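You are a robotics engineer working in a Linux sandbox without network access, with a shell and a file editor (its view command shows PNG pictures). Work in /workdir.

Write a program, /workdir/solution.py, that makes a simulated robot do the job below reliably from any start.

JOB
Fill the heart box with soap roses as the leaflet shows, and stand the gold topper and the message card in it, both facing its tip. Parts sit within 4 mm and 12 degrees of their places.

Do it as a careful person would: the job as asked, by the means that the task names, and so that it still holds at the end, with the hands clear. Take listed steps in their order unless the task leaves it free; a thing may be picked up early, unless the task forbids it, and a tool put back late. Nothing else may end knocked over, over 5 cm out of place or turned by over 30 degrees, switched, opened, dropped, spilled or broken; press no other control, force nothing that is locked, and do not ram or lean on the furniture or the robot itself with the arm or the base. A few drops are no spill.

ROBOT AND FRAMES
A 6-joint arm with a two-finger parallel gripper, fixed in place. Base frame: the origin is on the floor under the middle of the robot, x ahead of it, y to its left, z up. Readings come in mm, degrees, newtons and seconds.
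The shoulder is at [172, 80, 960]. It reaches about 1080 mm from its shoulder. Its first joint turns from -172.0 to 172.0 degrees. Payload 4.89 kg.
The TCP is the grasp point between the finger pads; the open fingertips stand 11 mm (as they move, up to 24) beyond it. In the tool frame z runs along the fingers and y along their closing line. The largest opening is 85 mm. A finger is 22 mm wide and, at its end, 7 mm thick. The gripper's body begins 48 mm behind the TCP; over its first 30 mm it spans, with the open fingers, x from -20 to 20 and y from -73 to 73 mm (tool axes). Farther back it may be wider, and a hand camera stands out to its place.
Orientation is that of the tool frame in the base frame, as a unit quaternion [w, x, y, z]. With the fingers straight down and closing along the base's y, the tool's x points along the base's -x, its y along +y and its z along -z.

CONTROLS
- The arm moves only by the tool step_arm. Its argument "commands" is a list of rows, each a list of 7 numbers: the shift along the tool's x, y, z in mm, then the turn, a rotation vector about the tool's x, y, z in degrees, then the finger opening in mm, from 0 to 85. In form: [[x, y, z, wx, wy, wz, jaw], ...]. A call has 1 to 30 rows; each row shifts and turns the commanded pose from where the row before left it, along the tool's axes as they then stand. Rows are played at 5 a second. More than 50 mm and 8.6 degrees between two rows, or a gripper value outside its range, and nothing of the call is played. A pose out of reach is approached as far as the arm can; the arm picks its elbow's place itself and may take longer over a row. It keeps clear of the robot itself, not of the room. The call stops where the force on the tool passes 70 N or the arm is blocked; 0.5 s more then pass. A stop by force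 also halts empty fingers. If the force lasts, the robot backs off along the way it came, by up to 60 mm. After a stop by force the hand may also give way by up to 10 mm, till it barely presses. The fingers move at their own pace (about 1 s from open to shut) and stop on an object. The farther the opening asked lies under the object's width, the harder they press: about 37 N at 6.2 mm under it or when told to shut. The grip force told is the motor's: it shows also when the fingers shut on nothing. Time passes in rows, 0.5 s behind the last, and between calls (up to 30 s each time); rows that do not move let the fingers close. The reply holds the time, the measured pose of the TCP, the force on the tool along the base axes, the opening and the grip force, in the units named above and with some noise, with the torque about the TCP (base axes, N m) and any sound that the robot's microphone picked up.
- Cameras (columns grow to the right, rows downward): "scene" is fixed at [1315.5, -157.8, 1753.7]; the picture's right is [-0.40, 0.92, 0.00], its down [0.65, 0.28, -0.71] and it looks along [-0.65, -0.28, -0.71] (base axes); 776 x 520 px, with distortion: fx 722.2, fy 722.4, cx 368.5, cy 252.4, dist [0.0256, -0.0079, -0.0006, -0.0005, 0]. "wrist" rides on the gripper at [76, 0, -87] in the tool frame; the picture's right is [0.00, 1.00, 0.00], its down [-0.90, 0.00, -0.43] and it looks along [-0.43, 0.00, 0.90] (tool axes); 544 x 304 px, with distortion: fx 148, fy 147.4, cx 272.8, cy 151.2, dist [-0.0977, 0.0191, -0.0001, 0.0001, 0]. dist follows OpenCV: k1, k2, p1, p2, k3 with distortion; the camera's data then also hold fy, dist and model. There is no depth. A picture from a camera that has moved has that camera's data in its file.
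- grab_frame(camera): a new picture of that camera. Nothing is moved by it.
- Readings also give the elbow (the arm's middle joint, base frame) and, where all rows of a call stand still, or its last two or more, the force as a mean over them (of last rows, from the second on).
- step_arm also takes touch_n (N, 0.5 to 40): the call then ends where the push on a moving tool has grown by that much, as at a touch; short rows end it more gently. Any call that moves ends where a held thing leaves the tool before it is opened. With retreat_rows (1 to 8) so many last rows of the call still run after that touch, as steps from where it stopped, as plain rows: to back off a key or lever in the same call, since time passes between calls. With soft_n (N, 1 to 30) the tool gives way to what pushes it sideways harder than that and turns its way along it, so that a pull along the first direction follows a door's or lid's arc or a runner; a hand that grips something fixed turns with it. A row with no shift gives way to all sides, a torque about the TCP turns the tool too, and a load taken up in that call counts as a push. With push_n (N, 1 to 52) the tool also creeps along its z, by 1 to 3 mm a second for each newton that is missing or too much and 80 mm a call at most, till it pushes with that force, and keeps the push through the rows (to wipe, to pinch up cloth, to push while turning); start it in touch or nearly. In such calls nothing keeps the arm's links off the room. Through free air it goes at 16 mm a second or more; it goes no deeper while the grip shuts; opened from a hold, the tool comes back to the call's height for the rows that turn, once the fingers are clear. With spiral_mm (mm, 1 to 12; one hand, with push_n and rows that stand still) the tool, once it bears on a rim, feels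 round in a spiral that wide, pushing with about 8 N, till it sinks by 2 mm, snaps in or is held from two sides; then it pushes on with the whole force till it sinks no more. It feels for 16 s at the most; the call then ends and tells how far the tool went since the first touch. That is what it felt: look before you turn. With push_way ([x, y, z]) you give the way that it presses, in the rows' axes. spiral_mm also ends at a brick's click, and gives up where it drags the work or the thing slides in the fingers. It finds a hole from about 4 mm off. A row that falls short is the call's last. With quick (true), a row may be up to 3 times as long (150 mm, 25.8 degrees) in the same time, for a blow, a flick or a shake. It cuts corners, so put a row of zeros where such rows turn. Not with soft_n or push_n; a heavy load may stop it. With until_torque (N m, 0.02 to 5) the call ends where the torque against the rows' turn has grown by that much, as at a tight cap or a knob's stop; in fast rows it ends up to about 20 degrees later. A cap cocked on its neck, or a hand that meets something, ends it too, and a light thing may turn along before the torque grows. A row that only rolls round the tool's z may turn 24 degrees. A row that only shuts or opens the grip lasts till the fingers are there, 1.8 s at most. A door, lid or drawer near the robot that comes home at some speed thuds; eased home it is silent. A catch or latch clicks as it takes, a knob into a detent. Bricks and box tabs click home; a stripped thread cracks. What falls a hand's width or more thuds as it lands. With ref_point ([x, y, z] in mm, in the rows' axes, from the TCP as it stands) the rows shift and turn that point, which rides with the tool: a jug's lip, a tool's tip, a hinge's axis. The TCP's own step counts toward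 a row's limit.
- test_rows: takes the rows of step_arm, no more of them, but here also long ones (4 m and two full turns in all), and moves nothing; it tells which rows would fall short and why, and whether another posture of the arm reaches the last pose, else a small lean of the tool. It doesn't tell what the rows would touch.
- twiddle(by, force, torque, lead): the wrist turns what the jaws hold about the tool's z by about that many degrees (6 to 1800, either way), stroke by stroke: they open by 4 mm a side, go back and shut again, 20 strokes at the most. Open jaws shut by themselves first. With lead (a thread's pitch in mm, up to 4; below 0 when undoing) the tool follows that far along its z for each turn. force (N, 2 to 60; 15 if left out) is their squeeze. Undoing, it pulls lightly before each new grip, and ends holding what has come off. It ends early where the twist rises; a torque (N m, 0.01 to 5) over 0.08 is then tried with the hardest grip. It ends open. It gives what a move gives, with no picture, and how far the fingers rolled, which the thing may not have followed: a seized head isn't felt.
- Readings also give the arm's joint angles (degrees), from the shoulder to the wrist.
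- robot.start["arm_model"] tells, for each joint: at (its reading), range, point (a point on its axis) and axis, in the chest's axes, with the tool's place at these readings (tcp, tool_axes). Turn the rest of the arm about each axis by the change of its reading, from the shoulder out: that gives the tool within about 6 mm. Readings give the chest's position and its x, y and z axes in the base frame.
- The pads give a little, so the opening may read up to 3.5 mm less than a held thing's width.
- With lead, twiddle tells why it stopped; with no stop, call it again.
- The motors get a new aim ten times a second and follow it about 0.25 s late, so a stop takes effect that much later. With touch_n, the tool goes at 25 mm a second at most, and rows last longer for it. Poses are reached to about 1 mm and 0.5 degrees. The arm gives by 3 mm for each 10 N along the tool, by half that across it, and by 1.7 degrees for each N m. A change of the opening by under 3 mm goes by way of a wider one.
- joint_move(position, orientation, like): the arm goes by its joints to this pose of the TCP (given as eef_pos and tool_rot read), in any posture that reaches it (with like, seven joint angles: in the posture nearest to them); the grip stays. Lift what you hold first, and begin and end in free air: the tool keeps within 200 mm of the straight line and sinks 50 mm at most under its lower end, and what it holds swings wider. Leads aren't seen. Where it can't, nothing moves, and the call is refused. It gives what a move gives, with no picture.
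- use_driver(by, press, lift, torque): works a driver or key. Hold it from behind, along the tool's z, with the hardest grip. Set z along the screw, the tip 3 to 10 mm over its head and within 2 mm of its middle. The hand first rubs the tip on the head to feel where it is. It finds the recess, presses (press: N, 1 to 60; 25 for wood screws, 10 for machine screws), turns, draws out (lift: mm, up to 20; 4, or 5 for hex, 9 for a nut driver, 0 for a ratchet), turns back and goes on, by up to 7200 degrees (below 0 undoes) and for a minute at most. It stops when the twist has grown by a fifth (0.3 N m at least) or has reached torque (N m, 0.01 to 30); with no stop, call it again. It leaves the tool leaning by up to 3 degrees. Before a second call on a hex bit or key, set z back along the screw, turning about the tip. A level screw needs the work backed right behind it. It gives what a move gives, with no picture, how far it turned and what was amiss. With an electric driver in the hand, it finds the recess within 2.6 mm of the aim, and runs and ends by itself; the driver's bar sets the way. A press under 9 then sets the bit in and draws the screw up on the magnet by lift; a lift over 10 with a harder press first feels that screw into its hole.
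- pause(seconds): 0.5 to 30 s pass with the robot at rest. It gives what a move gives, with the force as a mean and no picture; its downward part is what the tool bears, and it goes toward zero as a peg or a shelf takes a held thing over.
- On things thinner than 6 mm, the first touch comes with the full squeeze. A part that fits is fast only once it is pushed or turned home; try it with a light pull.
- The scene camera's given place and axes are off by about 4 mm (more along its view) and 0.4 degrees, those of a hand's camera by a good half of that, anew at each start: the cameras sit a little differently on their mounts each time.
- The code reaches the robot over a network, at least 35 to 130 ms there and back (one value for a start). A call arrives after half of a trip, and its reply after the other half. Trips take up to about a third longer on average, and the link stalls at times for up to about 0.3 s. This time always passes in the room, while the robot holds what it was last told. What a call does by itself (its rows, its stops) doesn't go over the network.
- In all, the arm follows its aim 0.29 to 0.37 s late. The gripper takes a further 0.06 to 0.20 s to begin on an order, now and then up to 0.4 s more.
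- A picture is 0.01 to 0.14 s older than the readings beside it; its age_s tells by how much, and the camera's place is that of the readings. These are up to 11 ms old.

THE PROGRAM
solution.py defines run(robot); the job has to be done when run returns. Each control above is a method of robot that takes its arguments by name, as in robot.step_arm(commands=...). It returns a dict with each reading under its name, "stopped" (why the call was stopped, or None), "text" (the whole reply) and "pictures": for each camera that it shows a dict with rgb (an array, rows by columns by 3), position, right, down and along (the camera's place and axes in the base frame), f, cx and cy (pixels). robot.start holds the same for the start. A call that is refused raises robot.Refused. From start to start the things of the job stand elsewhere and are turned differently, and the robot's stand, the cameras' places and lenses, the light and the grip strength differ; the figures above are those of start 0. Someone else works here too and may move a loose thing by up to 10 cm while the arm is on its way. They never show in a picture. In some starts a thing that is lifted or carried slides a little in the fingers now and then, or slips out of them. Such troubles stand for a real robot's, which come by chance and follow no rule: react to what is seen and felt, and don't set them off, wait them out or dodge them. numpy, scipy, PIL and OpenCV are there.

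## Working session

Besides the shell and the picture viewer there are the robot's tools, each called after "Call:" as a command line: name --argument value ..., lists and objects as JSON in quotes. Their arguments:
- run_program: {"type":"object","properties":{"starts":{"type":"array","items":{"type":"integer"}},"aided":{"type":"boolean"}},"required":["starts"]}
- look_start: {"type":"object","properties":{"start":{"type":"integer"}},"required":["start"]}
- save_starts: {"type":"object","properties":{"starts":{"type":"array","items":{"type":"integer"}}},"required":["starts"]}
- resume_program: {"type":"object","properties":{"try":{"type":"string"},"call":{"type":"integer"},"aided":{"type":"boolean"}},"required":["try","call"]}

Start 0 reads:
time_s: 0.0
eef_pos: [437.7, -297.2, 1020.8]
tool_rot: [0.0, 0.0, 1.0, 0.0]
ft_force: [0.5, 0.3, -0.4]
torque: [0.03, -0.01, 0.01]
gripper_width: 85.1
grip_force: 0.2
joint angles: [-54.4, -1.5, 0.0, 109.6, 108.1, 90.0, -54.4]
elbow: [58.8, 12.1, 1385.9]
chest position: [-0.1, 0.0, 960.2]
chest axes: [[1.0, 0.0, 0.0], [0.0, 1.0, 0.0], [0.0, 0.0, 1.0]]
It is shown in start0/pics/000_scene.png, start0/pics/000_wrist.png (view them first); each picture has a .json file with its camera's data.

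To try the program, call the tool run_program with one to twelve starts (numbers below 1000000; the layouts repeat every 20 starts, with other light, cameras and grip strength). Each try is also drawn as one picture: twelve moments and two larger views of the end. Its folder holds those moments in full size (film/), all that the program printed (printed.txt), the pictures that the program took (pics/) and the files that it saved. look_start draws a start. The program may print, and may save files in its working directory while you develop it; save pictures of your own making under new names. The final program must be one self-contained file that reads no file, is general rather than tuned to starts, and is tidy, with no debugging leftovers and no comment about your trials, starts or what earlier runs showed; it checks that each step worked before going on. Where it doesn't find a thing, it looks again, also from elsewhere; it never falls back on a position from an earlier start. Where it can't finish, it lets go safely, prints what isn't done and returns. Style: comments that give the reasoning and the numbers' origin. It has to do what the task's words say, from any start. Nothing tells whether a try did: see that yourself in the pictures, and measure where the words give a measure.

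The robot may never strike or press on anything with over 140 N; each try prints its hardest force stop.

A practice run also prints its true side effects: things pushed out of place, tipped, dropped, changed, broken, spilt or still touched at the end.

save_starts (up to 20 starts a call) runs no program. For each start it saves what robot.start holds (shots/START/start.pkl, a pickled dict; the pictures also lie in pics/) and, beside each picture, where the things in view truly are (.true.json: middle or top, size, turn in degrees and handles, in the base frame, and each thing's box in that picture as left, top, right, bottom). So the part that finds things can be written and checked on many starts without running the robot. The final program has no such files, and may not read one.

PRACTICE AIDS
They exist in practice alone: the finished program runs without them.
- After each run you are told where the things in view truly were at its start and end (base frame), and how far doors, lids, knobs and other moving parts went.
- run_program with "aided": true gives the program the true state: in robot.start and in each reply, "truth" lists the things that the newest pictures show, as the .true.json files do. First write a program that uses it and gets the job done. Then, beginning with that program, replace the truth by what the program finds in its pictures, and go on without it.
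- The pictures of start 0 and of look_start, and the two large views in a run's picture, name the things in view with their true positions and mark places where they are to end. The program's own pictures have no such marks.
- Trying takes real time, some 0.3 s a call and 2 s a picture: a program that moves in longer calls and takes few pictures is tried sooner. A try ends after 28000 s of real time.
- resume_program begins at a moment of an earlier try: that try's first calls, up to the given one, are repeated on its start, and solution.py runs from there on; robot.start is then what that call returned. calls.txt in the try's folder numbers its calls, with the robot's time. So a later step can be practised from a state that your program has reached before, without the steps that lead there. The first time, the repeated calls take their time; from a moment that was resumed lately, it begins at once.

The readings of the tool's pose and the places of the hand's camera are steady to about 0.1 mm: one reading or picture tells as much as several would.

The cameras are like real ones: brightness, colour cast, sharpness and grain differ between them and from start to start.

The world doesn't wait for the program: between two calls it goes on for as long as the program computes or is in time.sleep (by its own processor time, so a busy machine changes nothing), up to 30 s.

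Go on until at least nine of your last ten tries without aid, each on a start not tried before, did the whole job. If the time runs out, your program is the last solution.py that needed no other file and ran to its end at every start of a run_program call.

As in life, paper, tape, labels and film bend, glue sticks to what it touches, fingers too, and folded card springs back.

```bash
cd /workdir; ls -laR . | head -50; cat start0/pics/*.json; nproc; free -g; python3 -c "import cv2, scipy, numpy; print(cv2.__version__, scipy.__version__, numpy.__version__)"
```

```text
.:
total 16
drwxr-xr-x  4 agent agent 4096 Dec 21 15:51 .
drwxr-xr-x 22 root  root  4096 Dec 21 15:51 ..
drwxr-xr-x  2 agent agent 4096 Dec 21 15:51 pics
drwxr-xr-x  3 agent agent 4096 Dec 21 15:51 start0

./pics:
total 8
drwxr-xr-x 2 agent agent 4096 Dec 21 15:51 .
drwxr-xr-x 4 agent agent 4096 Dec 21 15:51 ..

./start0:
total 12
drwxr-xr-x 3 agent agent 4096 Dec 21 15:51 .
drwxr-xr-x 4 agent agent 4096 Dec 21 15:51 ..
drwxr-xr-x 2 agent agent 4096 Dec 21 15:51 pics

./start0/pics:
total 764
drwxr-xr-x 2 agent agent   4096 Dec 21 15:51 .
drwxr-xr-x 3 agent agent   4096 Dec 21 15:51 ..
-rw-r--r-- 1 agent agent    278 Jan  1  1970 000_scene.json
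-rw-r--r-- 1 agent agent 541483 Jan  1  1970 000_scene.png
-rw-r--r-- 1 agent agent    273 Jan  1  1970 000_wrist.json
-rw-r--r-- 1 agent agent 220178 Jan  1  1970 000_wrist.png
{"position": [1315.5, -157.8, 1753.7], "right": [-0.3964, 0.9181, 0.0], "down": [0.6506, 0.2809, -0.7056], "along": [-0.6478, -0.2797, -0.7086], "f": 722.2, "cx": 368.5, "cy": 252.4, "fy": 722.4, "dist": [0.0256, -0.0079, -0.0006, -0.0005, 0], "model": "radial", "age_s": 0.102}{"position": [362.7, -297.4, 1108.0], "right": [0.0001, 1.0, 0.0005], "down": [0.9034, -0.0003, 0.4288], "along": [0.4288, 0.0004, -0.9034], "f": 148.0, "cx": 272.8, "cy": 151.2, "fy": 147.4, "dist": [-0.0977, 0.0191, -0.0001, 0.0001, 0], "model": "radial", "age_s": 0.041}2
               total        used        free      shared  buff/cache   available
Mem:               3           0           3           0           0           3
Swap:              0           0           0
4.12.0 1.16.1 2.3.5
```

View /workdir/start0/pics/000_scene.png

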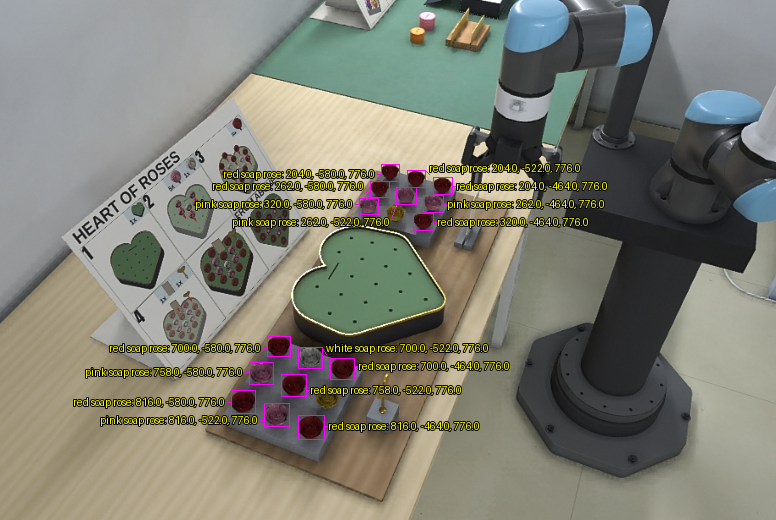

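View /workdir/start0/pics/000_wrist.png

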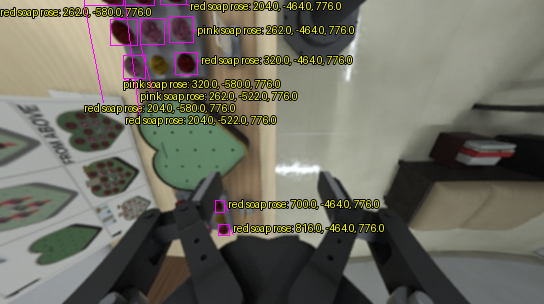

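Call:
save_starts --starts '[0,1,2,3,4,5,6,7,8,9,10,11,12,13,14,15,16,17,18,19]'

```text
shots/0: start.pkl, pics/000_scene.true.json, pics/000_wrist.true.json
shots/1: start.pkl, pics/000_scene.true.json, pics/000_wrist.true.json
shots/2: start.pkl, pics/000_scene.true.json, pics/000_wrist.true.json
shots/3: start.pkl, pics/000_scene.true.json, pics/000_wrist.true.json
shots/4: start.pkl, pics/000_scene.true.json, pics/000_wrist.true.json
shots/5: start.pkl, pics/000_scene.true.json, pics/000_wrist.true.json
shots/6: start.pkl, pics/000_scene.true.json, pics/000_wrist.true.json
shots/7: start.pkl, pics/000_scene.true.json, pics/000_wrist.true.json
shots/8: start.pkl, pics/000_scene.true.json, pics/000_wrist.true.json
shots/9: start.pkl, pics/000_scene.true.json, pics/000_wrist.true.json
shots/10: start.pkl, pics/000_scene.true.json, pics/000_wrist.true.json
shots/11: start.pkl, pics/000_scene.true.json, pics/000_wrist.true.json
shots/12: start.pkl, pics/000_scene.true.json, pics/000_wrist.true.json
shots/13: start.pkl, pics/000_scene.true.json, pics/000_wrist.true.json
shots/14: start.pkl, pics/000_scene.true.json, pics/000_wrist.true.json
shots/15: start.pkl, pics/000_scene.true.json, pics/000_wrist.true.json
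shots/16: start.pkl, pics/000_scene.true.json, pics/000_wrist.true.json
shots/17: start.pkl, pics/000_scene.true.json, pics/000_wrist.true.json
shots/18: start.pkl, pics/000_scene.true.json, pics/000_wrist.true.json
shots/19: start.pkl, pics/000_scene.true.json, pics/000_wrist.true.json
```

```bash
cd /workdir; ls -R shots/0; python3 -c "
import json,pickle
d=json.load(open('shots/0/pics/000_scene.true.json'))
print(type(d))
for t in (d if isinstance(d,list) else d.items()): print(t)
s=pickle.load(open('shots/0/start.pkl','rb'))
for k,v in s.items():
    if k!='pictures': print(k,v)
for k,v in s['pictures'].items(): print(k,{a:(b if a!='rgb' else b.shape) for a,b in v.items()})
"
```

```text
shots/0:
pics
start.pkl

shots/0/pics:
000_scene.json
000_scene.png
000_scene.true.json
000_wrist.json
000_wrist.png
000_wrist.true.json
<class 'dict'>
('time_s', 0.0)
('things', [{'name': 'red soap rose', 'centre': [700.0, -580.0, 776.0], 'size': [37.0, 37.0, 49.0], 'yaw': 180.0, 'tilt': 0, 'foot_top_z': [752.0, 801.0], 'box': [267, 336, 290, 356]}, {'name': 'red soap rose', 'centre': [816.0, -580.0, 776.0], 'size': [37.0, 37.0, 49.0], 'yaw': 180.0, 'tilt': 0, 'foot_top_z': [752.0, 801.0], 'box': [231, 390, 255, 413]}, {'name': 'red soap rose', 'centre': [758.0, -522.0, 776.0], 'size': [37.0, 37.0, 49.0], 'yaw': 180.0, 'tilt': 0, 'foot_top_z': [752.0, 801.0], 'box': [281, 374, 306, 396]}, {'name': 'pink soap rose', 'centre': [758.0, -580.0, 776.0], 'size': [37.0, 37.0, 49.0], 'yaw': 180.0, 'tilt': 0, 'foot_top_z': [752.0, 801.0], 'box': [249, 362, 273, 384]}, {'name': 'red soap rose', 'centre': [700.0, -464.0, 776.0], 'size': [37.0, 37.0, 49.0], 'yaw': 180.0, 'tilt': 0, 'foot_top_z': [752.0, 801.0], 'box': [330, 358, 354, 379]}, {'name': 'pink soap rose', 'centre': [816.0, -522.0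, 776.0], 'size': [37.0, 37.0, 49.0], 'yaw': 180.0, 'tilt': 0, 'foot_top_z': [752.0, 801.0], 'box': [264, 403, 289, 426]}, {'name': 'red soap rose', 'centre': [816.0, -464.0, 776.0], 'size': [37.0, 37.0, 49.0], 'yaw': 180.0, 'tilt': 0, 'foot_top_z': [752.0, 801.0], 'box': [298, 415, 324, 439]}, {'name': 'red soap rose', 'centre': [262.0, -580.0, 776.0], 'size': [37.0, 37.0, 49.0], 'yaw': 180.0, 'tilt': 0, 'foot_top_z': [752.0, 801.0], 'box': [370, 181, 389, 197]}, {'name': 'pink soap rose', 'centre': [320.0, -580.0, 776.0], 'size': [37.0, 37.0, 49.0], 'yaw': 180.0, 'tilt': 0, 'foot_top_z': [752.0, 801.0], 'box': [359, 198, 378, 214]}, {'name': 'white soap rose', 'centre': [700.0, -522.0, 776.0], 'size': [37.0, 37.0, 49.0], 'yaw': 180.0, 'tilt': 0, 'foot_top_z': [752.0, 801.0], 'box': [298, 347, 322, 368]}, {'name': 'pink soap rose', 'centre': [262.0, -522.0, 776.0], 'size': [37.0, 37.0, 49.0], 'yaw': 180.0, 'tilt': 0, 'foot_top_z': [752.0, 801.0], 'box': [396, 187, 416, 204]}, {'name': 'red soap rose', 'centre': [204.0, -580.0, 776.0], 'size': [37.0, 37.0, 49.0], 'yaw': 180.0, 'tilt': 0, 'foot_top_z': [752.0, 801.0], 'box': [381, 164, 399, 181]}, {'name': 'red soap rose', 'centre': [204.0, -522.0, 776.0], 'size': [37.0, 37.0, 49.0], 'yaw': 180.0, 'tilt': 0, 'foot_top_z': [752.0, 801.0], 'box': [407, 170, 425, 187]}, {'name': 'pink soap rose', 'centre': [262.0, -464.0, 776.0], 'size': [37.0, 37.0, 49.0], 'yaw': 180.0, 'tilt': 0, 'foot_top_z': [752.0, 801.0], 'box': [423, 195, 443, 212]}, {'name': 'red soap rose', 'centre': [320.0, -464.0, 776.0], 'size': [37.0, 37.0, 49.0], 'yaw': 180.0, 'tilt': 0, 'foot_top_z': [752.0, 801.0], 'box': [413, 213, 433, 230]}, {'name': 'red soap rose', 'centre': [204.0, -464.0, 776.0], 'size': [37.0, 37.0, 49.0], 'yaw': 180.0, 'tilt': 0, 'foot_top_z':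 [752.0, 801.0], 'box': [433, 177, 452, 194]}])
stopped None
text time_s: 0.0
eef_pos: [437.7, -297.2, 1020.8]
tool_rot: [0.0, 0.0, 1.0, 0.0]
ft_force: [0.5, 0.3, -0.4]
torque: [0.03, -0.01, 0.01]
gripper_width: 85.1
grip_force: 0.2
joint angles: [-54.4, -1.5, 0.0, 109.6, 108.1, 90.0, -54.4]
elbow: [58.8, 12.1, 1385.9]
chest position: [-0.1, 0.0, 960.2]
chest axes: [[1.0, 0.0, 0.0], [0.0, 1.0, 0.0], [0.0, 0.0, 1.0]]
time_s 0.0
eef_pos [437.7, -297.2, 1020.8]
tool_rot [0.0, 0.0, 1.0, 0.0]
ft_force [0.5, 0.3, -0.4]
torque [0.03, -0.01, 0.01]
gripper_width 85.1
grip_force 0.2
joint angles [-54.4, -1.5, 0.0, 109.6, 108.1, 90.0, -54.4]
elbow [58.8, 12.1, 1385.9]
chest position [-0.1, 0.0, 960.2]
chest axes [[1.0, 0.0, 0.0], [0.0, 1.0, 0.0], [0.0, 0.0, 1.0]]
arm_model {'at': [-54.36, -1.46, 0.0, 109.6, 108.14, 90.0, -54.36], 'range': [[-170.0, 170.0], [-95.0, 112.0], [0.0, 0.0], [2.0, 164.0], [-66.0, 273.0], [-170.0, 170.0], [-175.0, 175.0]], 'point': [[60.0, 0.0, 0.0], [172.2, 80.4, 0.0], [172.2, 80.4, 0.0], [59.4, 12.9, 424.9], [276.4, -289.9, 302.8], [379.6, -215.9, 302.8], [437.9, -297.2, 202.8]], 'axis': [[0.0, 0.0, 1.0], [0.8127, 0.5826, 0.0], [0.0, 0.0, 0.0], [0.8127, 0.5826, 0.0], [-0.8127, -0.5826, 0.0], [-0.5826, 0.8127, 0.0001], [0.0, 0.0, -1.0]], 'slides': [False, False, False, False, False, False, False], 'tcp': [437.9, -297.1, 60.8], 'tool_axes': [[-1.0, 0.0, 0.0], [0.0, 1.0, 0.0], [0.0, 0.0, -1.0]]}
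scene {'position': array([1315.5, -157.8, 1753.7]), 'right': array([-0.3964,  0.9181,  0.    ]), 'down': array([ 0.6506,  0.2809, -0.7056]), 'along': array([-0.6478, -0.2797, -0.7086]), 'f': 722.2, 'cx': 368.5, 'cy': 252.4, 'fy': 722.4, 'dist': array([ 0.0256, -0.0079, -0.0006, -0.0005,  0.    ]), 'model': 'radial', 'age_s': 0.102, 'rgb': (520, 776, 3)}
wrist {'position': array([ 362.7, -297.4, 1108. ]), 'right': array([1.e-04, 1.e+00, 5.e-04]), 'down': array([ 9.034e-01, -3.000e-04,  4.288e-01]), 'along': array([ 4.288e-01,  4.000e-04, -9.034e-01]), 'f': 148.0, 'cx': 272.8, 'cy': 151.2, 'fy': 147.4, 'dist': array([-0.0977,  0.0191, -0.0001,  0.0001,  0.    ]), 'model': 'radial', 'age_s': 0.041, 'rgb': (304, 544, 3)}
```

```bash
cd /workdir; mkdir -p v; python3 -c "
import pickle,cv2,numpy as np
ims=[]
for i in range(20):
    s=pickle.load(open(f'shots/{i}/start.pkl','rb'))
    im=s['pictures']['scene']['rgb'][:,:,::-1].copy()
    cv2.putText(im,str(i),(10,30),0,1,(0,0,255),2)
    ims.append(im); print(i,im.shape,s['pictures']['scene']['position'],s['pictures']['scene']['f'],s['pictures']['wrist']['rgb'].shape,s['pictures']['wrist']['f'],s['eef_pos'],s['tool_rot'])
for k in range(5):
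    a=[cv2.resize(x,(776,520)) for x in ims[4*k:4*k+4]]
    cv2.imwrite(f'v/m{k}.png',np.vstack([np.hstack(a[:2]),np.hstack(a[2:])]))
cv2.imwrite('v/leaf0.png',cv2.resize(ims[0][90:390,50:330],None,fx=4,fy=4,interpolation=cv2.INTER_CUBIC))
"
```

```text
0 (520, 776, 3) [1315.5 -157.8 1753.7] 722.2 (304, 544, 3) 148.0 [437.7, -297.2, 1020.8] [0.0, 0.0, 1.0, 0.0]
1 (520, 776, 3) [1094.  -269.6 1518.4] 505.4 (304, 544, 3) 148.0 [13.2, -554.2, 1065.1] [0.0, 0.0, 1.0, 0.0]
2 (520, 776, 3) [-578.4 -382.  1531.5] 722.2 (304, 544, 3) 148.0 [419.6, -218.6, 1106.6] [-0.002, 0.0, 1.0, -0.001]
3 (520, 776, 3) [ 1.0433e+03 -1.0000e+00  1.5199e+03] 668.9 (304, 544, 3) 148.0 [432.2, -85.6, 1079.0] [0.0, 0.0, 1.0, 0.0]
4 (520, 776, 3) [1016.7  -35.5 1964.6] 722.2 (304, 544, 3) 148.0 [9.1, -621.4, 1013.6] [0.0, 0.0, 1.0, 0.0]
5 (520, 776, 3) [ -65.5  121.7 1923.5] 722.2 (304, 544, 3) 148.0 [32.8, -516.9, 1094.8] [0.0, 0.0, 1.0, 0.0]
6 (520, 776, 3) [1337.4  -39.9 1695.5] 722.2 (304, 544, 3) 148.0 [539.7, -195.2, 1084.3] [0.0, 0.0, 1.0, 0.0]
7 (520, 776, 3) [  -8.4 -334.7 1614.5] 592.5 (304, 544, 3) 148.0 [560.3, -140.6, 1054.2] [0.0, 0.0, 1.0, 0.0]
8 (520, 776, 3) [ 972.8 -160.5 1603.5] 585.9 (304, 544, 3) 148.0 [532.1, -144.3, 1068.5] [0.0, 0.0, 1.0, 0.0]
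9 (520, 776, 3) [1099.1 -224.5 1498.9] 544.2 (304, 544, 3) 148.0 [206.9, -522.3, 1100.6] [0.0, 0.0, 1.0, 0.0]
10 (520, 776, 3) [1096.1 -224.5 1494.2] 600.8 (304, 544, 3) 148.0 [354.0, -404.4, 1092.5] [0.0, 0.0, 1.0, 0.0]
11 (520, 776, 3) [ 996.  -142.5 1539.4] 614.1 (304, 544, 3) 148.0 [328.9, -466.1, 1097.7] [0.0, 0.0, 1.0, 0.0]
12 (520, 776, 3) [1067.5    7.  1460.8] 691.9 (304, 544, 3) 148.0 [579.7, -104.7, 1040.2] [0.0, 0.0, 1.0, 0.0]
13 (520, 776, 3) [1200.6 -137.1 1360.3] 653.2 (304, 544, 3) 148.0 [605.9, -140.6, 1020.5] [0.0, 0.0, 1.0, 0.0]
14 (520, 776, 3) [1054.5  -82.6 1485.3] 641.0 (304, 544, 3) 148.0 [201.7, -411.4, 1033.9] [0.0, 0.0, 1.0, 0.0]
15 (520, 776, 3) [-428.8 -125.5 1594.9] 722.2 (304, 544, 3) 148.0 [599.3, -221.9, 1061.1] [0.0, 0.0, 1.0, 0.0]
16 (520, 776, 3) [1016.4 -122.9 1629.4] 601.3 (304, 544, 3) 148.0 [560.4, -11.8, 1109.1] [0.0, 0.0, 1.0, 0.0]
17 (520, 776, 3) [ 974.7 -122.1 1539.7] 540.9 (304, 544, 3) 148.0 [130.8, -490.0, 1101.7] [0.0, 0.0, 1.0, 0.0]
18 (520, 776, 3) [1022.2  -30.5 1443. ] 650.8 (304, 544, 3) 148.0 [474.2, -309.1, 1033.4] [0.0, 0.0, 1.0, 0.0]
19 (520, 776, 3) [1114.3  -23.9 1864.9] 722.2 (304, 544, 3) 148.0 [187.6, -510.3, 1092.4] [0.0, 0.0, 1.0, -0.001]
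```

View /workdir/v/m0.png

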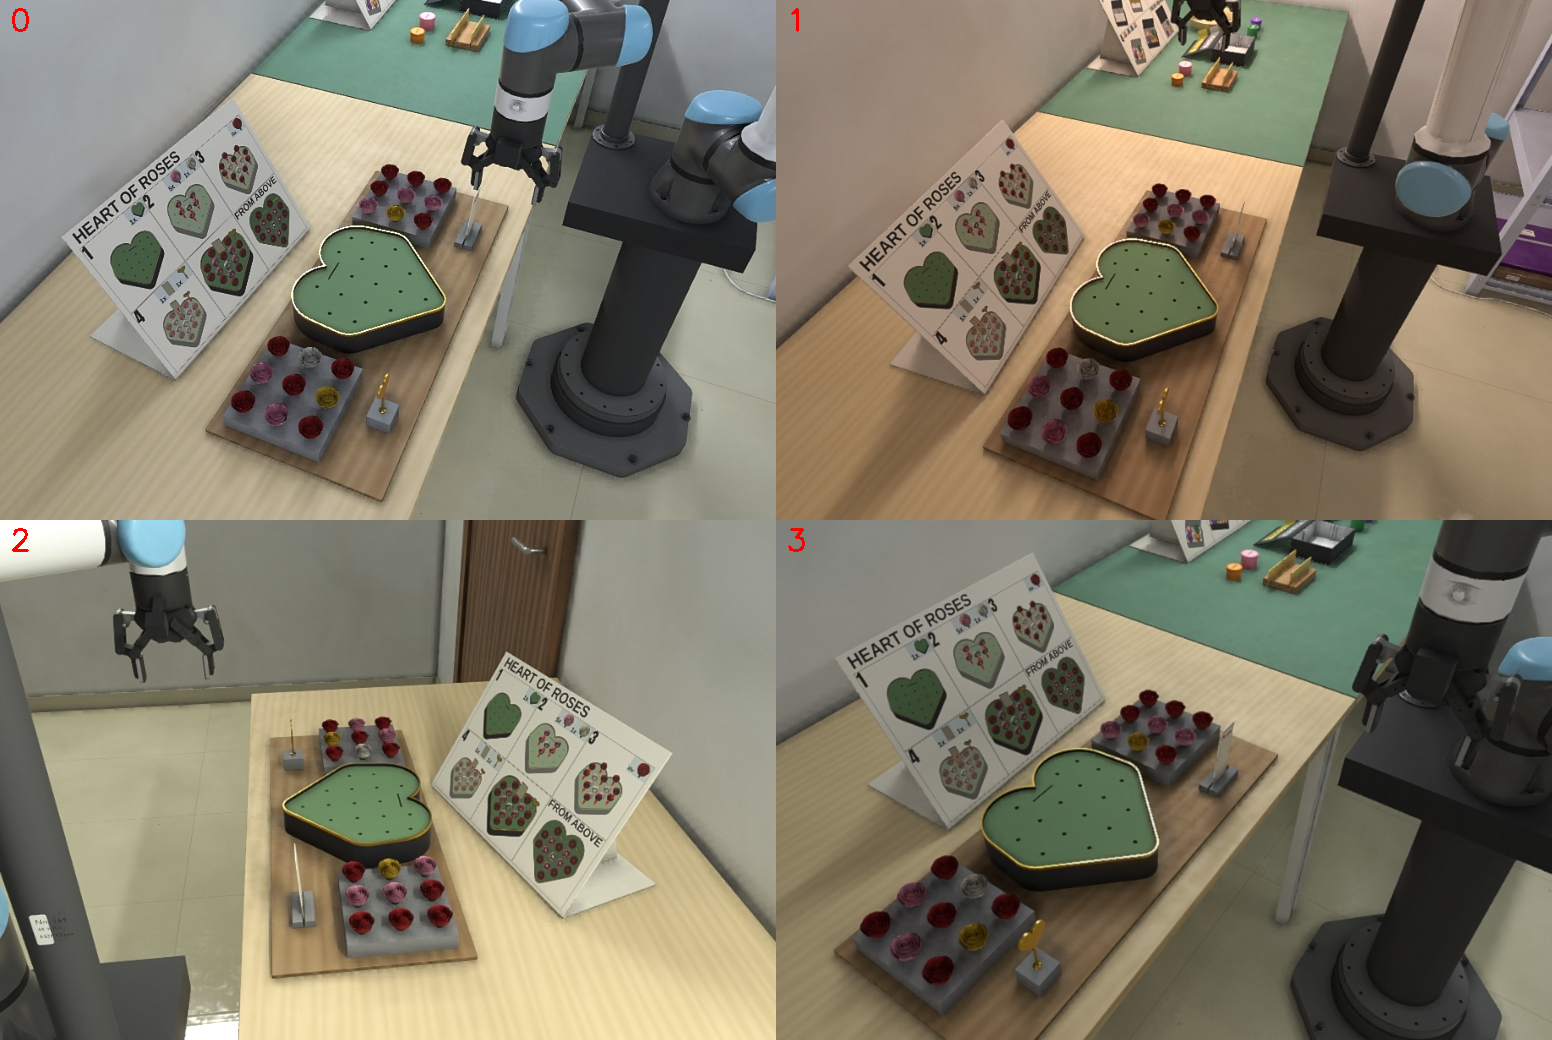

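View /workdir/v/leaf0.png

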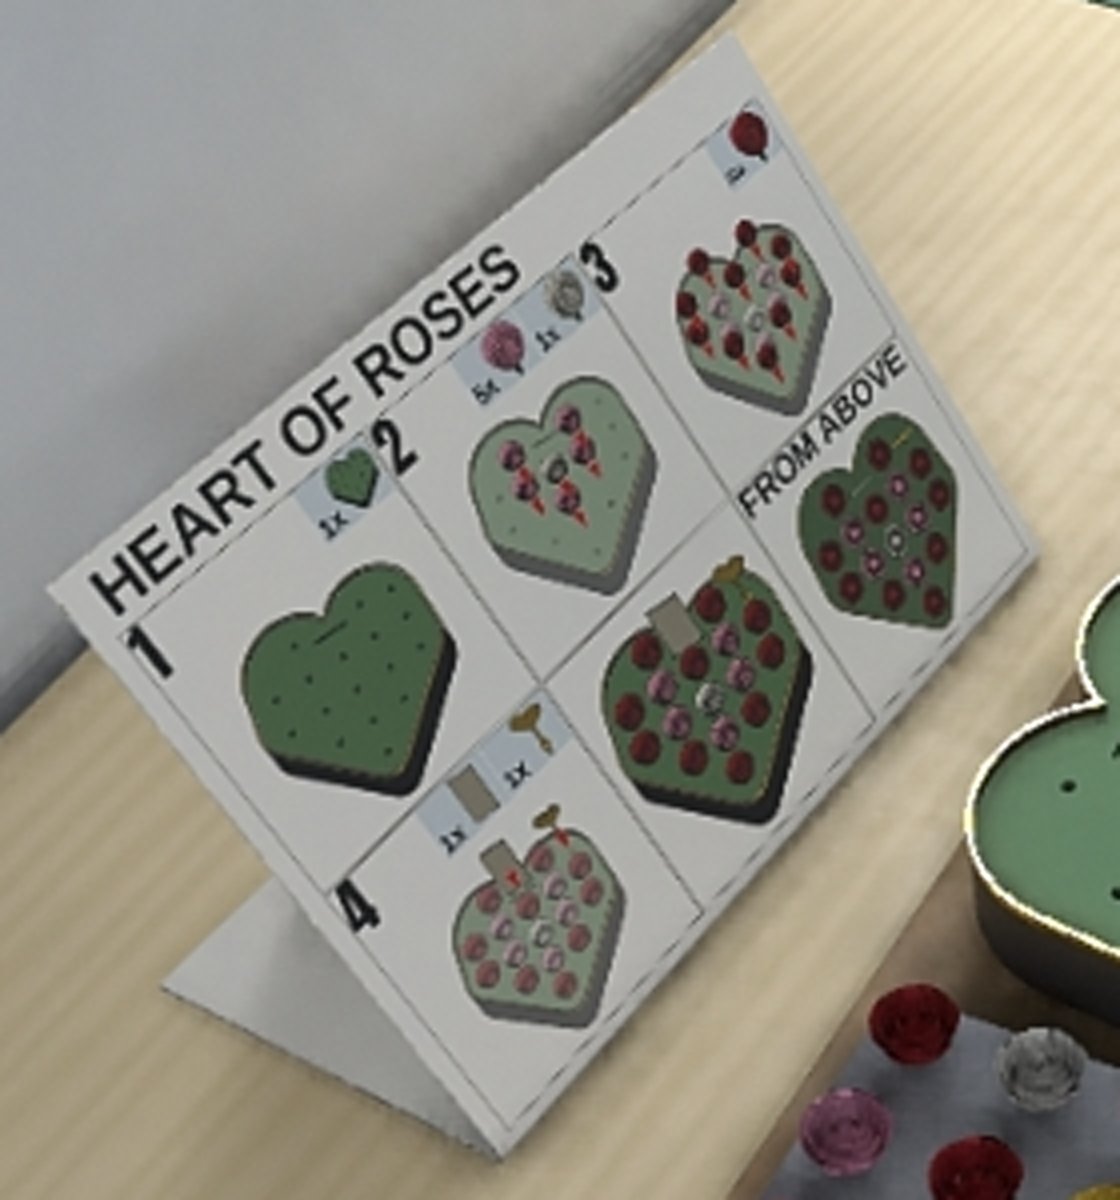

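View /workdir/v/m1.png

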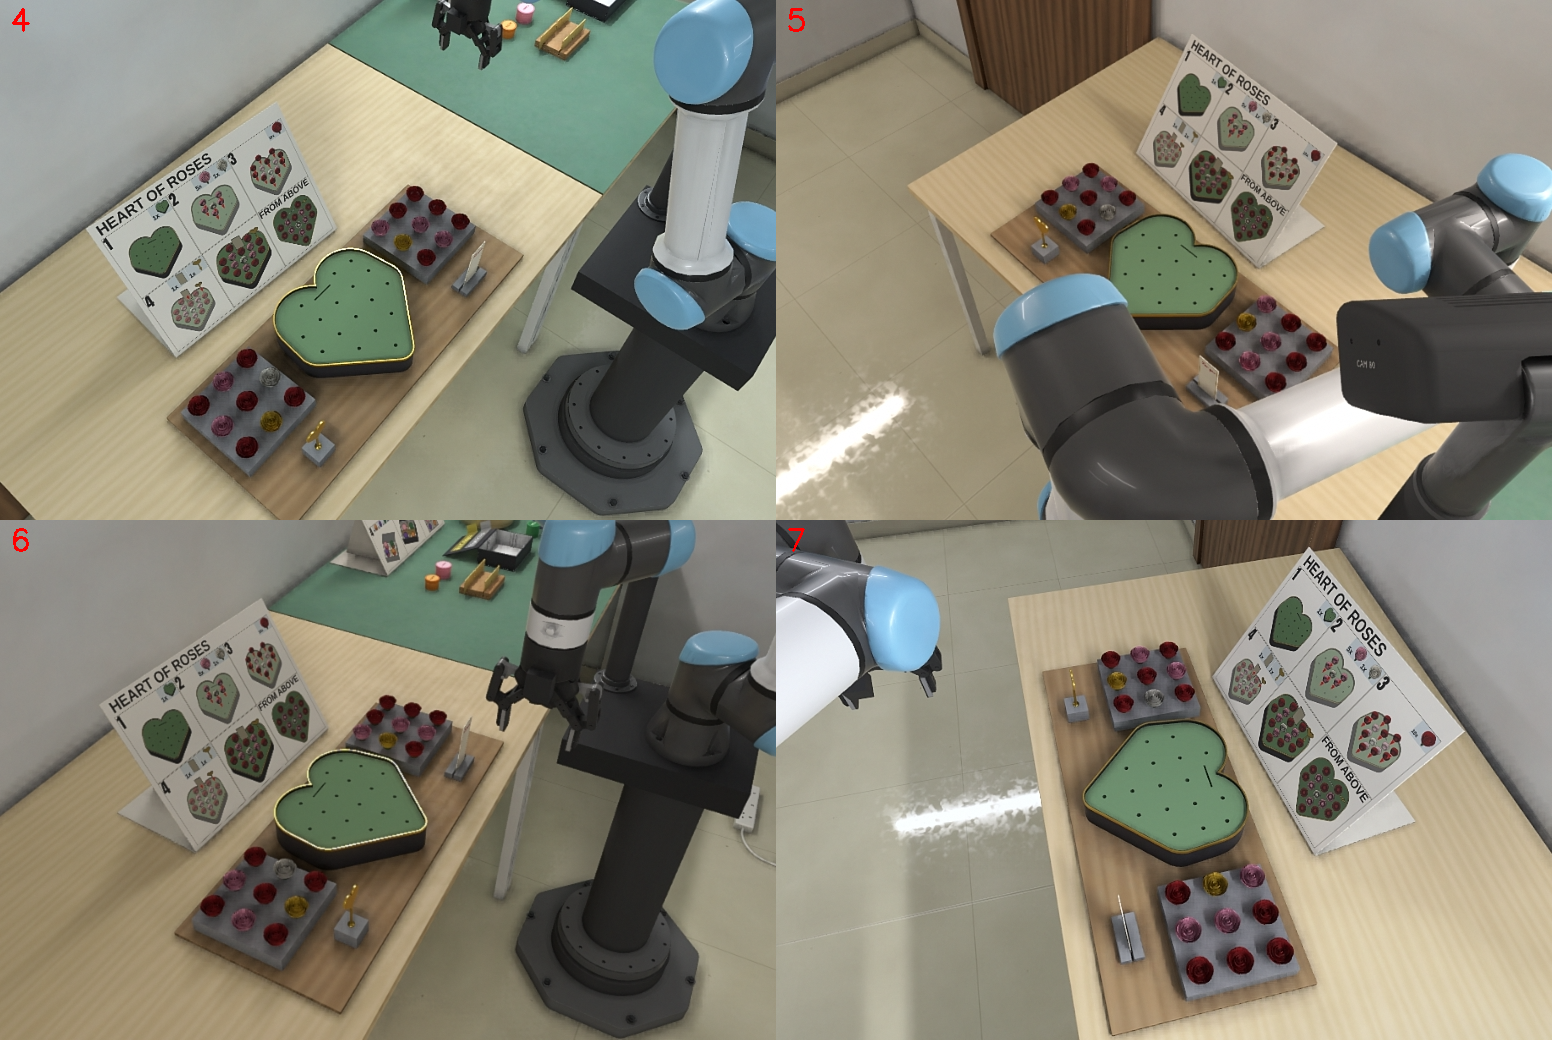

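```bash
cd /workdir; python3 -c "
import json,pickle,numpy as np
for i in range(20):
    d=json.load(open(f'shots/{i}/pics/000_scene.true.json'))
    T=d['things']
    print(i,[k for k in d],len(T),set(t['name'] for t in T),set(t['yaw'] for t in T),set(tuple(t['foot_top_z']) for t in T))
    print('   ',' '.join(t['name'][0]+str([int(c) for c in t['centre'][:2]]).replace(' ','') for t in T[:16]))
"; python3 -c "
import cv2,numpy as np
a=[cv2.resize(cv2.imread(f'/workdir/v/m{k}.png'),None,fx=.6,fy=.6,interpolation=cv2.INTER_AREA) for k in (2,3,4)]
cv2.imwrite('/workdir/v/mm.png',np.vstack([np.hstack(a[:2]),np.hstack([a[2],a[2]*0])]))"
```

```text
0 ['time_s', 'things'] 16 {'red soap rose', 'pink soap rose', 'white soap rose'} {180.0} {(752.0, 801.0)}
    r[700,-580] r[816,-580] r[758,-522] p[758,-580] r[700,-464] p[816,-522] r[816,-464] r[262,-580] p[320,-580] w[700,-522] p[262,-522] r[204,-580] r[204,-522] p[262,-464] r[320,-464] r[204,-464]
1 ['time_s', 'things'] 16 {'red soap rose', 'pink soap rose', 'white soap rose'} {180.0} {(752.0, 801.0)}
    r[700,-580] r[816,-580] r[758,-522] p[758,-580] r[700,-464] p[816,-522] r[816,-464] r[262,-580] p[320,-580] w[700,-522] p[262,-522] r[204,-580] r[204,-522] p[262,-464] r[320,-464] r[204,-464]
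2 ['time_s', 'things'] 16 {'red soap rose', 'pink soap rose', 'white soap rose'} {180.0} {(752.0, 801.0)}
    r[700,-580] r[816,-580] r[758,-522] p[758,-580] r[700,-464] p[816,-522] r[816,-464] r[262,-580] p[320,-580] w[700,-522] p[262,-522] r[204,-580] r[204,-522] p[262,-464] r[320,-464] r[204,-464]
3 ['time_s', 'things'] 16 {'red soap rose', 'pink soap rose', 'white soap rose'} {180.0} {(752.0, 801.0)}
    r[700,-580] r[816,-580] r[758,-522] p[758,-580] r[700,-464] p[816,-522] r[816,-464] r[262,-580] p[320,-580] w[700,-522] p[262,-522] r[204,-580] r[204,-522] p[262,-464] r[320,-464] r[204,-464]
4 ['time_s', 'things'] 16 {'red soap rose', 'pink soap rose', 'white soap rose'} {180.0} {(752.0, 801.0)}
    r[700,-580] r[816,-580] r[758,-522] p[758,-580] r[700,-464] p[816,-522] r[816,-464] r[262,-580] p[320,-580] w[700,-522] p[262,-522] r[204,-580] r[204,-522] p[262,-464] r[320,-464] r[204,-464]
5 ['time_s', 'things'] 16 {'red soap rose', 'pink soap rose', 'white soap rose'} {180.0} {(752.0, 801.0)}
    r[700,-580] r[816,-580] r[758,-522] p[758,-580] r[700,-464] p[816,-522] r[816,-464] r[262,-580] p[320,-580] w[700,-522] p[262,-522] r[204,-580] r[204,-522] p[262,-464] r[320,-464] r[204,-464]
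6 ['time_s', 'things'] 16 {'red soap rose', 'pink soap rose', 'white soap rose'} {180.0} {(752.0, 801.0)}
    r[700,-580] r[816,-580] r[758,-522] p[758,-580] r[700,-464] p[816,-522] r[816,-464] r[262,-580] p[320,-580] w[700,-522] p[262,-522] r[204,-580] r[204,-522] p[262,-464] r[320,-464] r[204,-464]
7 ['time_s', 'things'] 16 {'red soap rose', 'pink soap rose', 'white soap rose'} {180.0} {(752.0, 801.0)}
    r[700,-580] r[816,-580] r[758,-522] p[758,-580] r[700,-464] p[816,-522] r[816,-464] r[262,-580] p[320,-580] w[700,-522] p[262,-522] r[204,-580] r[204,-522] p[262,-464] r[320,-464] r[204,-464]
8 ['time_s', 'things'] 16 {'red soap rose', 'pink soap rose', 'white soap rose'} {180.0} {(752.0, 801.0)}
    r[700,-580] r[816,-580] r[758,-522] p[758,-580] r[700,-464] p[816,-522] r[816,-464] r[262,-580] p[320,-580] w[700,-522] p[262,-522] r[204,-580] r[204,-522] p[262,-464] r[320,-464] r[204,-464]
9 ['time_s', 'things'] 16 {'red soap rose', 'pink soap rose', 'white soap rose'} {180.0} {(752.0, 801.0)}
    r[700,-580] r[816,-580] r[758,-522] p[758,-580] r[700,-464] p[816,-522] r[816,-464] r[262,-580] p[320,-580] w[700,-522] p[262,-522] r[204,-580] r[204,-522] p[262,-464] r[320,-464] r[204,-464]
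10 ['time_s', 'things'] 16 {'red soap rose', 'pink soap rose', 'white soap rose'} {180.0} {(752.0, 801.0)}
    r[700,-580] r[816,-580] r[758,-522] p[758,-580] r[700,-464] p[816,-522] r[816,-464] r[262,-580] p[320,-580] w[700,-522] p[262,-522] r[204,-580] r[204,-522] p[262,-464] r[320,-464] r[204,-464]
11 ['time_s', 'things'] 16 {'red soap rose', 'pink soap rose', 'white soap rose'} {180.0} {(752.0, 801.0)}
    r[700,-580] r[816,-580] r[758,-522] p[758,-580] r[700,-464] p[816,-522] r[816,-464] r[262,-580] p[320,-580] w[700,-522] p[262,-522] r[204,-580] r[204,-522] p[262,-464] r[320,-464] r[204,-464]
12 ['time_s', 'things'] 16 {'red soap rose', 'pink soap rose', 'white soap rose'} {180.0} {(752.0, 801.0)}
    r[700,-580] r[816,-580] r[758,-522] p[758,-580] r[700,-464] p[816,-522] r[816,-464] r[262,-580] p[320,-580] w[700,-522] p[262,-522] r[204,-580] r[204,-522] p[262,-464] r[320,-464] r[204,-464]
13 ['time_s', 'things'] 16 {'red soap rose', 'pink soap rose', 'white soap rose'} {180.0} {(752.0, 801.0)}
    r[700,-580] r[816,-580] r[758,-522] p[758,-580] r[700,-464] p[816,-522] r[816,-464] r[262,-580] p[320,-580] w[700,-522] p[262,-522] r[204,-580] r[204,-522] p[262,-464] r[320,-464] r[204,-464]
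14 ['time_s', 'things'] 16 {'red soap rose', 'pink soap rose', 'white soap rose'} {180.0} {(752.0, 801.0)}
    r[700,-580] r[816,-580] r[758,-522] p[758,-580] r[700,-464] p[816,-522] r[816,-464] r[262,-580] p[320,-580] w[700,-522] p[262,-522] r[204,-580] r[204,-522] p[262,-464] r[320,-464] r[204,-464]
15 ['time_s', 'things'] 16 {'red soap rose', 'pink soap rose', 'white soap rose'} {180.0} {(752.0, 801.0)}
    r[700,-580] r[816,-580] r[758,-522] p[758,-580] r[700,-464] p[816,-522] r[816,-464] r[262,-580] p[320,-580] w[700,-522] p[262,-522] r[204,-580] r[204,-522] p[262,-464] r[320,-464] r[204,-464]
16 ['time_s', 'things'] 16 {'red soap rose', 'pink soap rose', 'white soap rose'} {180.0} {(752.0, 801.0)}
    r[700,-580] r[816,-580] r[758,-522] p[758,-580] r[700,-464] p[816,-522] r[816,-464] r[262,-580] p[320,-580] w[700,-522] p[262,-522] r[204,-580] r[204,-522] p[262,-464] r[320,-464] r[204,-464]
17 ['time_s', 'things'] 16 {'red soap rose', 'pink soap rose', 'white soap rose'} {180.0} {(752.0, 801.0)}
    r[700,-580] r[816,-580] r[758,-522] p[758,-580] r[700,-464] p[816,-522] r[816,-464] r[262,-580] p[320,-580] w[700,-522] p[262,-522] r[204,-580] r[204,-522] p[262,-464] r[320,-464] r[204,-464]
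18 ['time_s', 'things'] 16 {'red soap rose', 'pink soap rose', 'white soap rose'} {180.0} {(752.0, 801.0)}
    r[700,-580] r[816,-580] r[758,-522] p[758,-580] r[700,-464] p[816,-522] r[816,-464] r[262,-580] p[320,-580] w[700,-522] p[262,-522] r[204,-580] r[204,-522] p[262,-464] r[320,-464] r[204,-464]
19 ['time_s', 'things'] 16 {'red soap rose', 'pink soap rose', 'white soap rose'} {180.0} {(752.0, 801.0)}
    r[700,-580] r[816,-580] r[758,-522] p[758,-580] r[700,-464] p[816,-522] r[816,-464] r[262,-580] p[320,-580] w[700,-522] p[262,-522] r[204,-580] r[204,-522] p[262,-464] r[320,-464] r[204,-464]
```

View /workdir/v/mm.png

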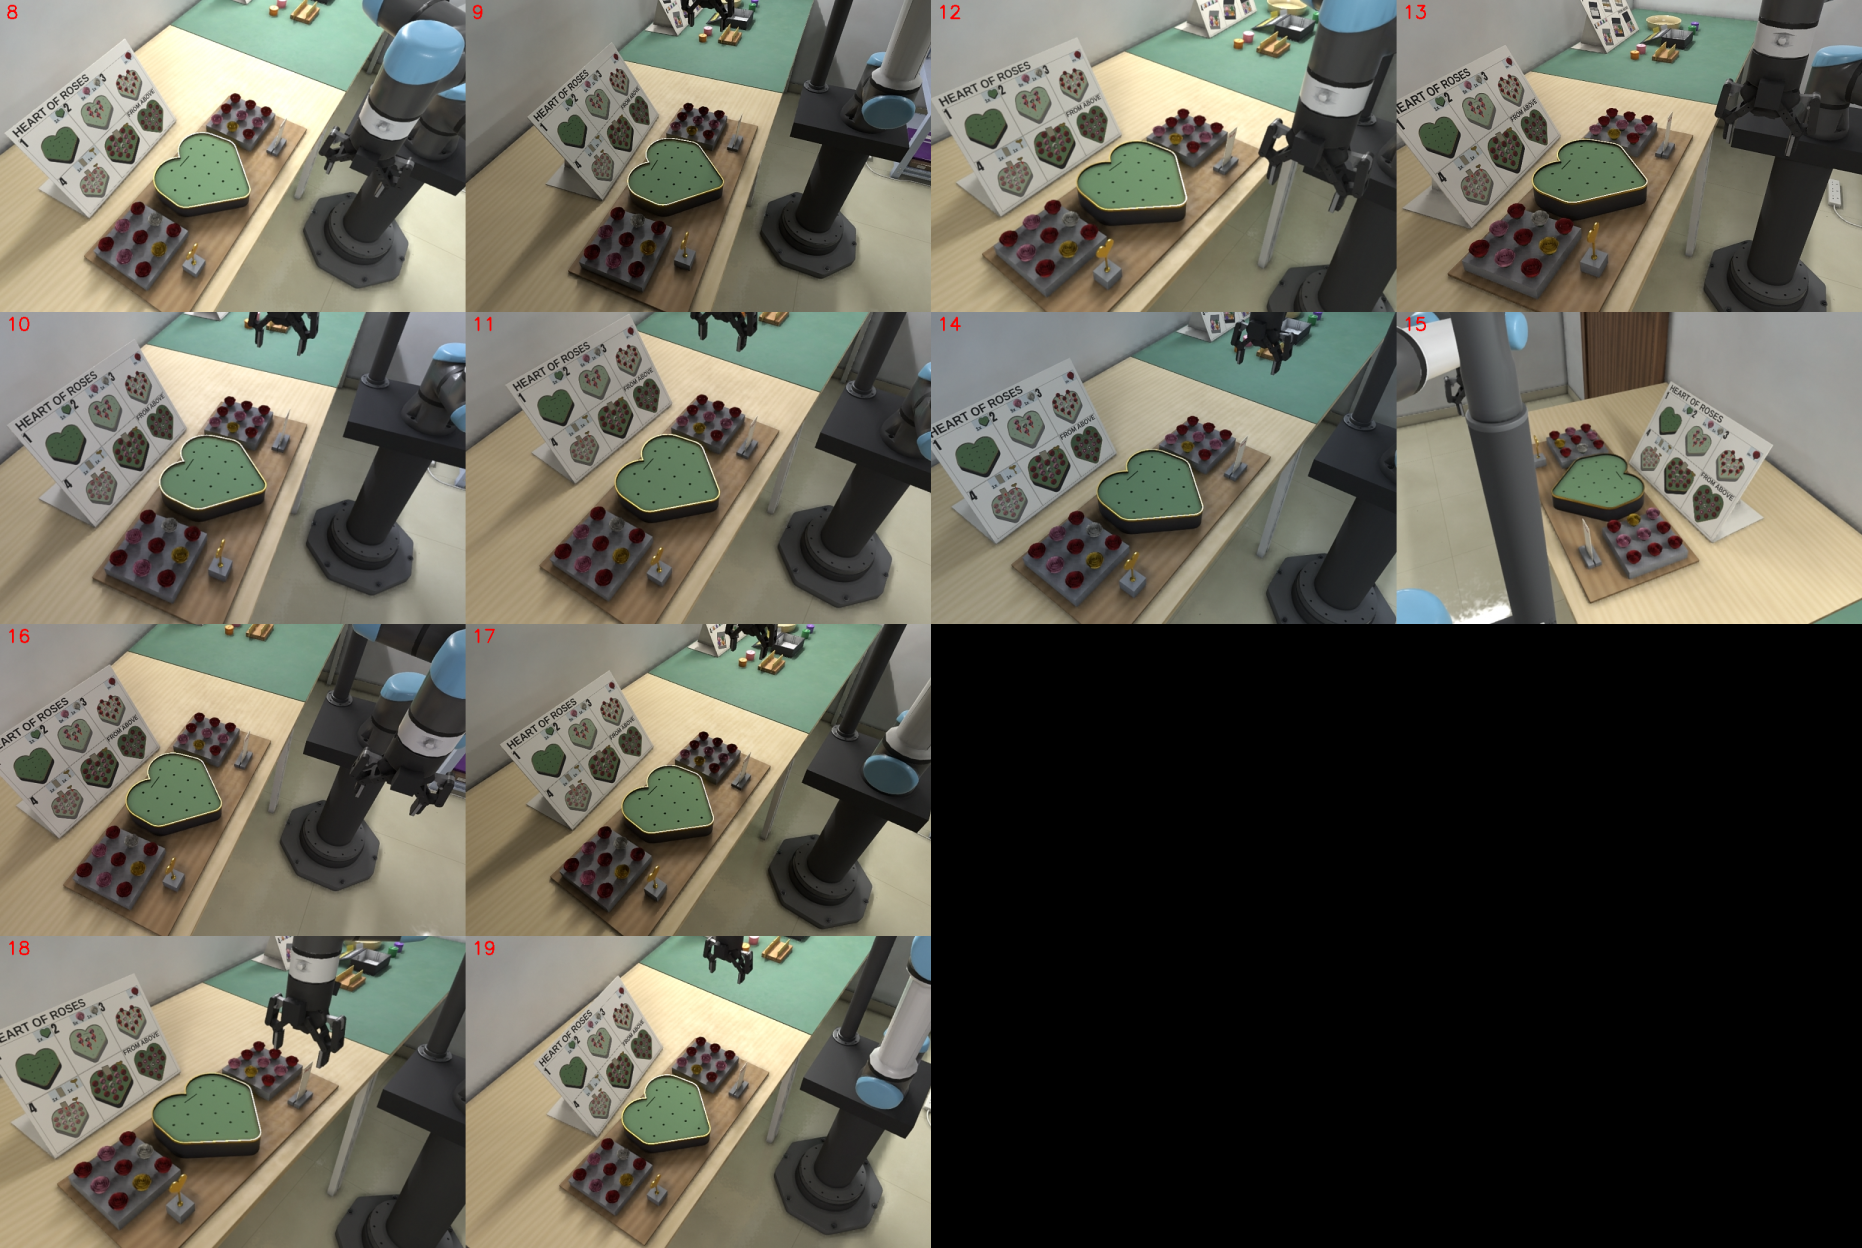

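Call:
look_start --start 12

```text
time_s: 0.0
eef_pos: [579.7, -104.7, 1040.2]
tool_rot: [0.0, 0.0, 1.0, 0.0]
ft_force: [-0.1, 0.3, 0.3]
torque: [0.0, -0.01, 0.03]
gripper_width: 85.1
grip_force: 0.0
joint angles: [-26.1, 4.6, 0.0, 100.3, 105.0, 90.0, -26.1]
elbow: [94.4, -9.6, 1384.5]
chest position: [-0.0, -0.0, 960.0]
chest axes: [[1.0, 0.0, 0.0], [0.0, 1.0, 0.0], [0.0, 0.0, 1.0]]
pictures: runs/002_start12/pics/000_scene.png, runs/002_start12/pics/000_wrist.png
```

```bash
cd /workdir; cat > geo.py <<'E'
import numpy as np, cv2, pickle
def project(c,P):
    P=np.asarray(P,float); d=P-np.asarray(c['position'])
    z=d@np.asarray(c['along']); x=d@np.asarray(c['right'])/z; y=d@np.asarray(c['down'])/z
    k1,k2,p1,p2,k3=c['dist']; r2=x*x+y*y; k=1+k1*r2+k2*r2**2+k3*r2**3
    xd=x*k+2*p1*x*y+p2*(r2+2*x*x); yd=y*k+p1*(r2+2*y*y)+2*p2*x*y
    return np.stack([c['f']*xd+c['cx'],c['fy']*yd+c['cy']],-1)
def rays(c,uv):
    uv=np.asarray(uv,float).reshape(-1,1,2)
    K=np.array([[c['f'],0,c['cx']],[0,c['fy'],c['cy']],[0,0,1]])
    n=cv2.undistortPointsIter(uv,K,np.asarray(c['dist'],float),None,None,(3,50,1e-8)).reshape(-1,2)
    return n[:,:1]*np.asarray(c['right'])+n[:,1:]*np.asarray(c['down'])+np.asarray(c['along'])
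def onplane(c,uv,z):
    r=rays(c,uv); p=np.asarray(c['position']); return p+r*((z-p[2])/r[:,2:3])
def ortho(c,o,ex,ey,w,h,s):
    u,v=np.meshgrid(np.arange(int(w*s))/s,np.arange(int(h*s))/s)
    P=np.asarray(o)+u[...,None]*np.asarray(ex)+v[...,None]*np.asarray(ey)
    uv=project(c,P).astype(np.float32)
    return cv2.remap(c['rgb'],uv[...,0],uv[...,1],cv2.INTER_CUBIC)
def start(i): return pickle.load(open(f'/workdir/shots/{i}/start.pkl','rb'))
E
python3 -c "
from geo import *
ims=[]
for i in range(20):
    c=start(i)['pictures']['scene']
    im=ortho(c,[900,-700,785],[-1,0,0],[0,1,0],800,400,.6)[:,:,::-1].copy()
    cv2.putText(im,str(i),(5,20),0,.7,(0,0,255),2); ims.append(im)
cv2.imwrite('v/o.png',np.vstack([np.hstack(ims[k:k+4]) for k in range(0,20,4)]))
"
```

```text
(no output)
```

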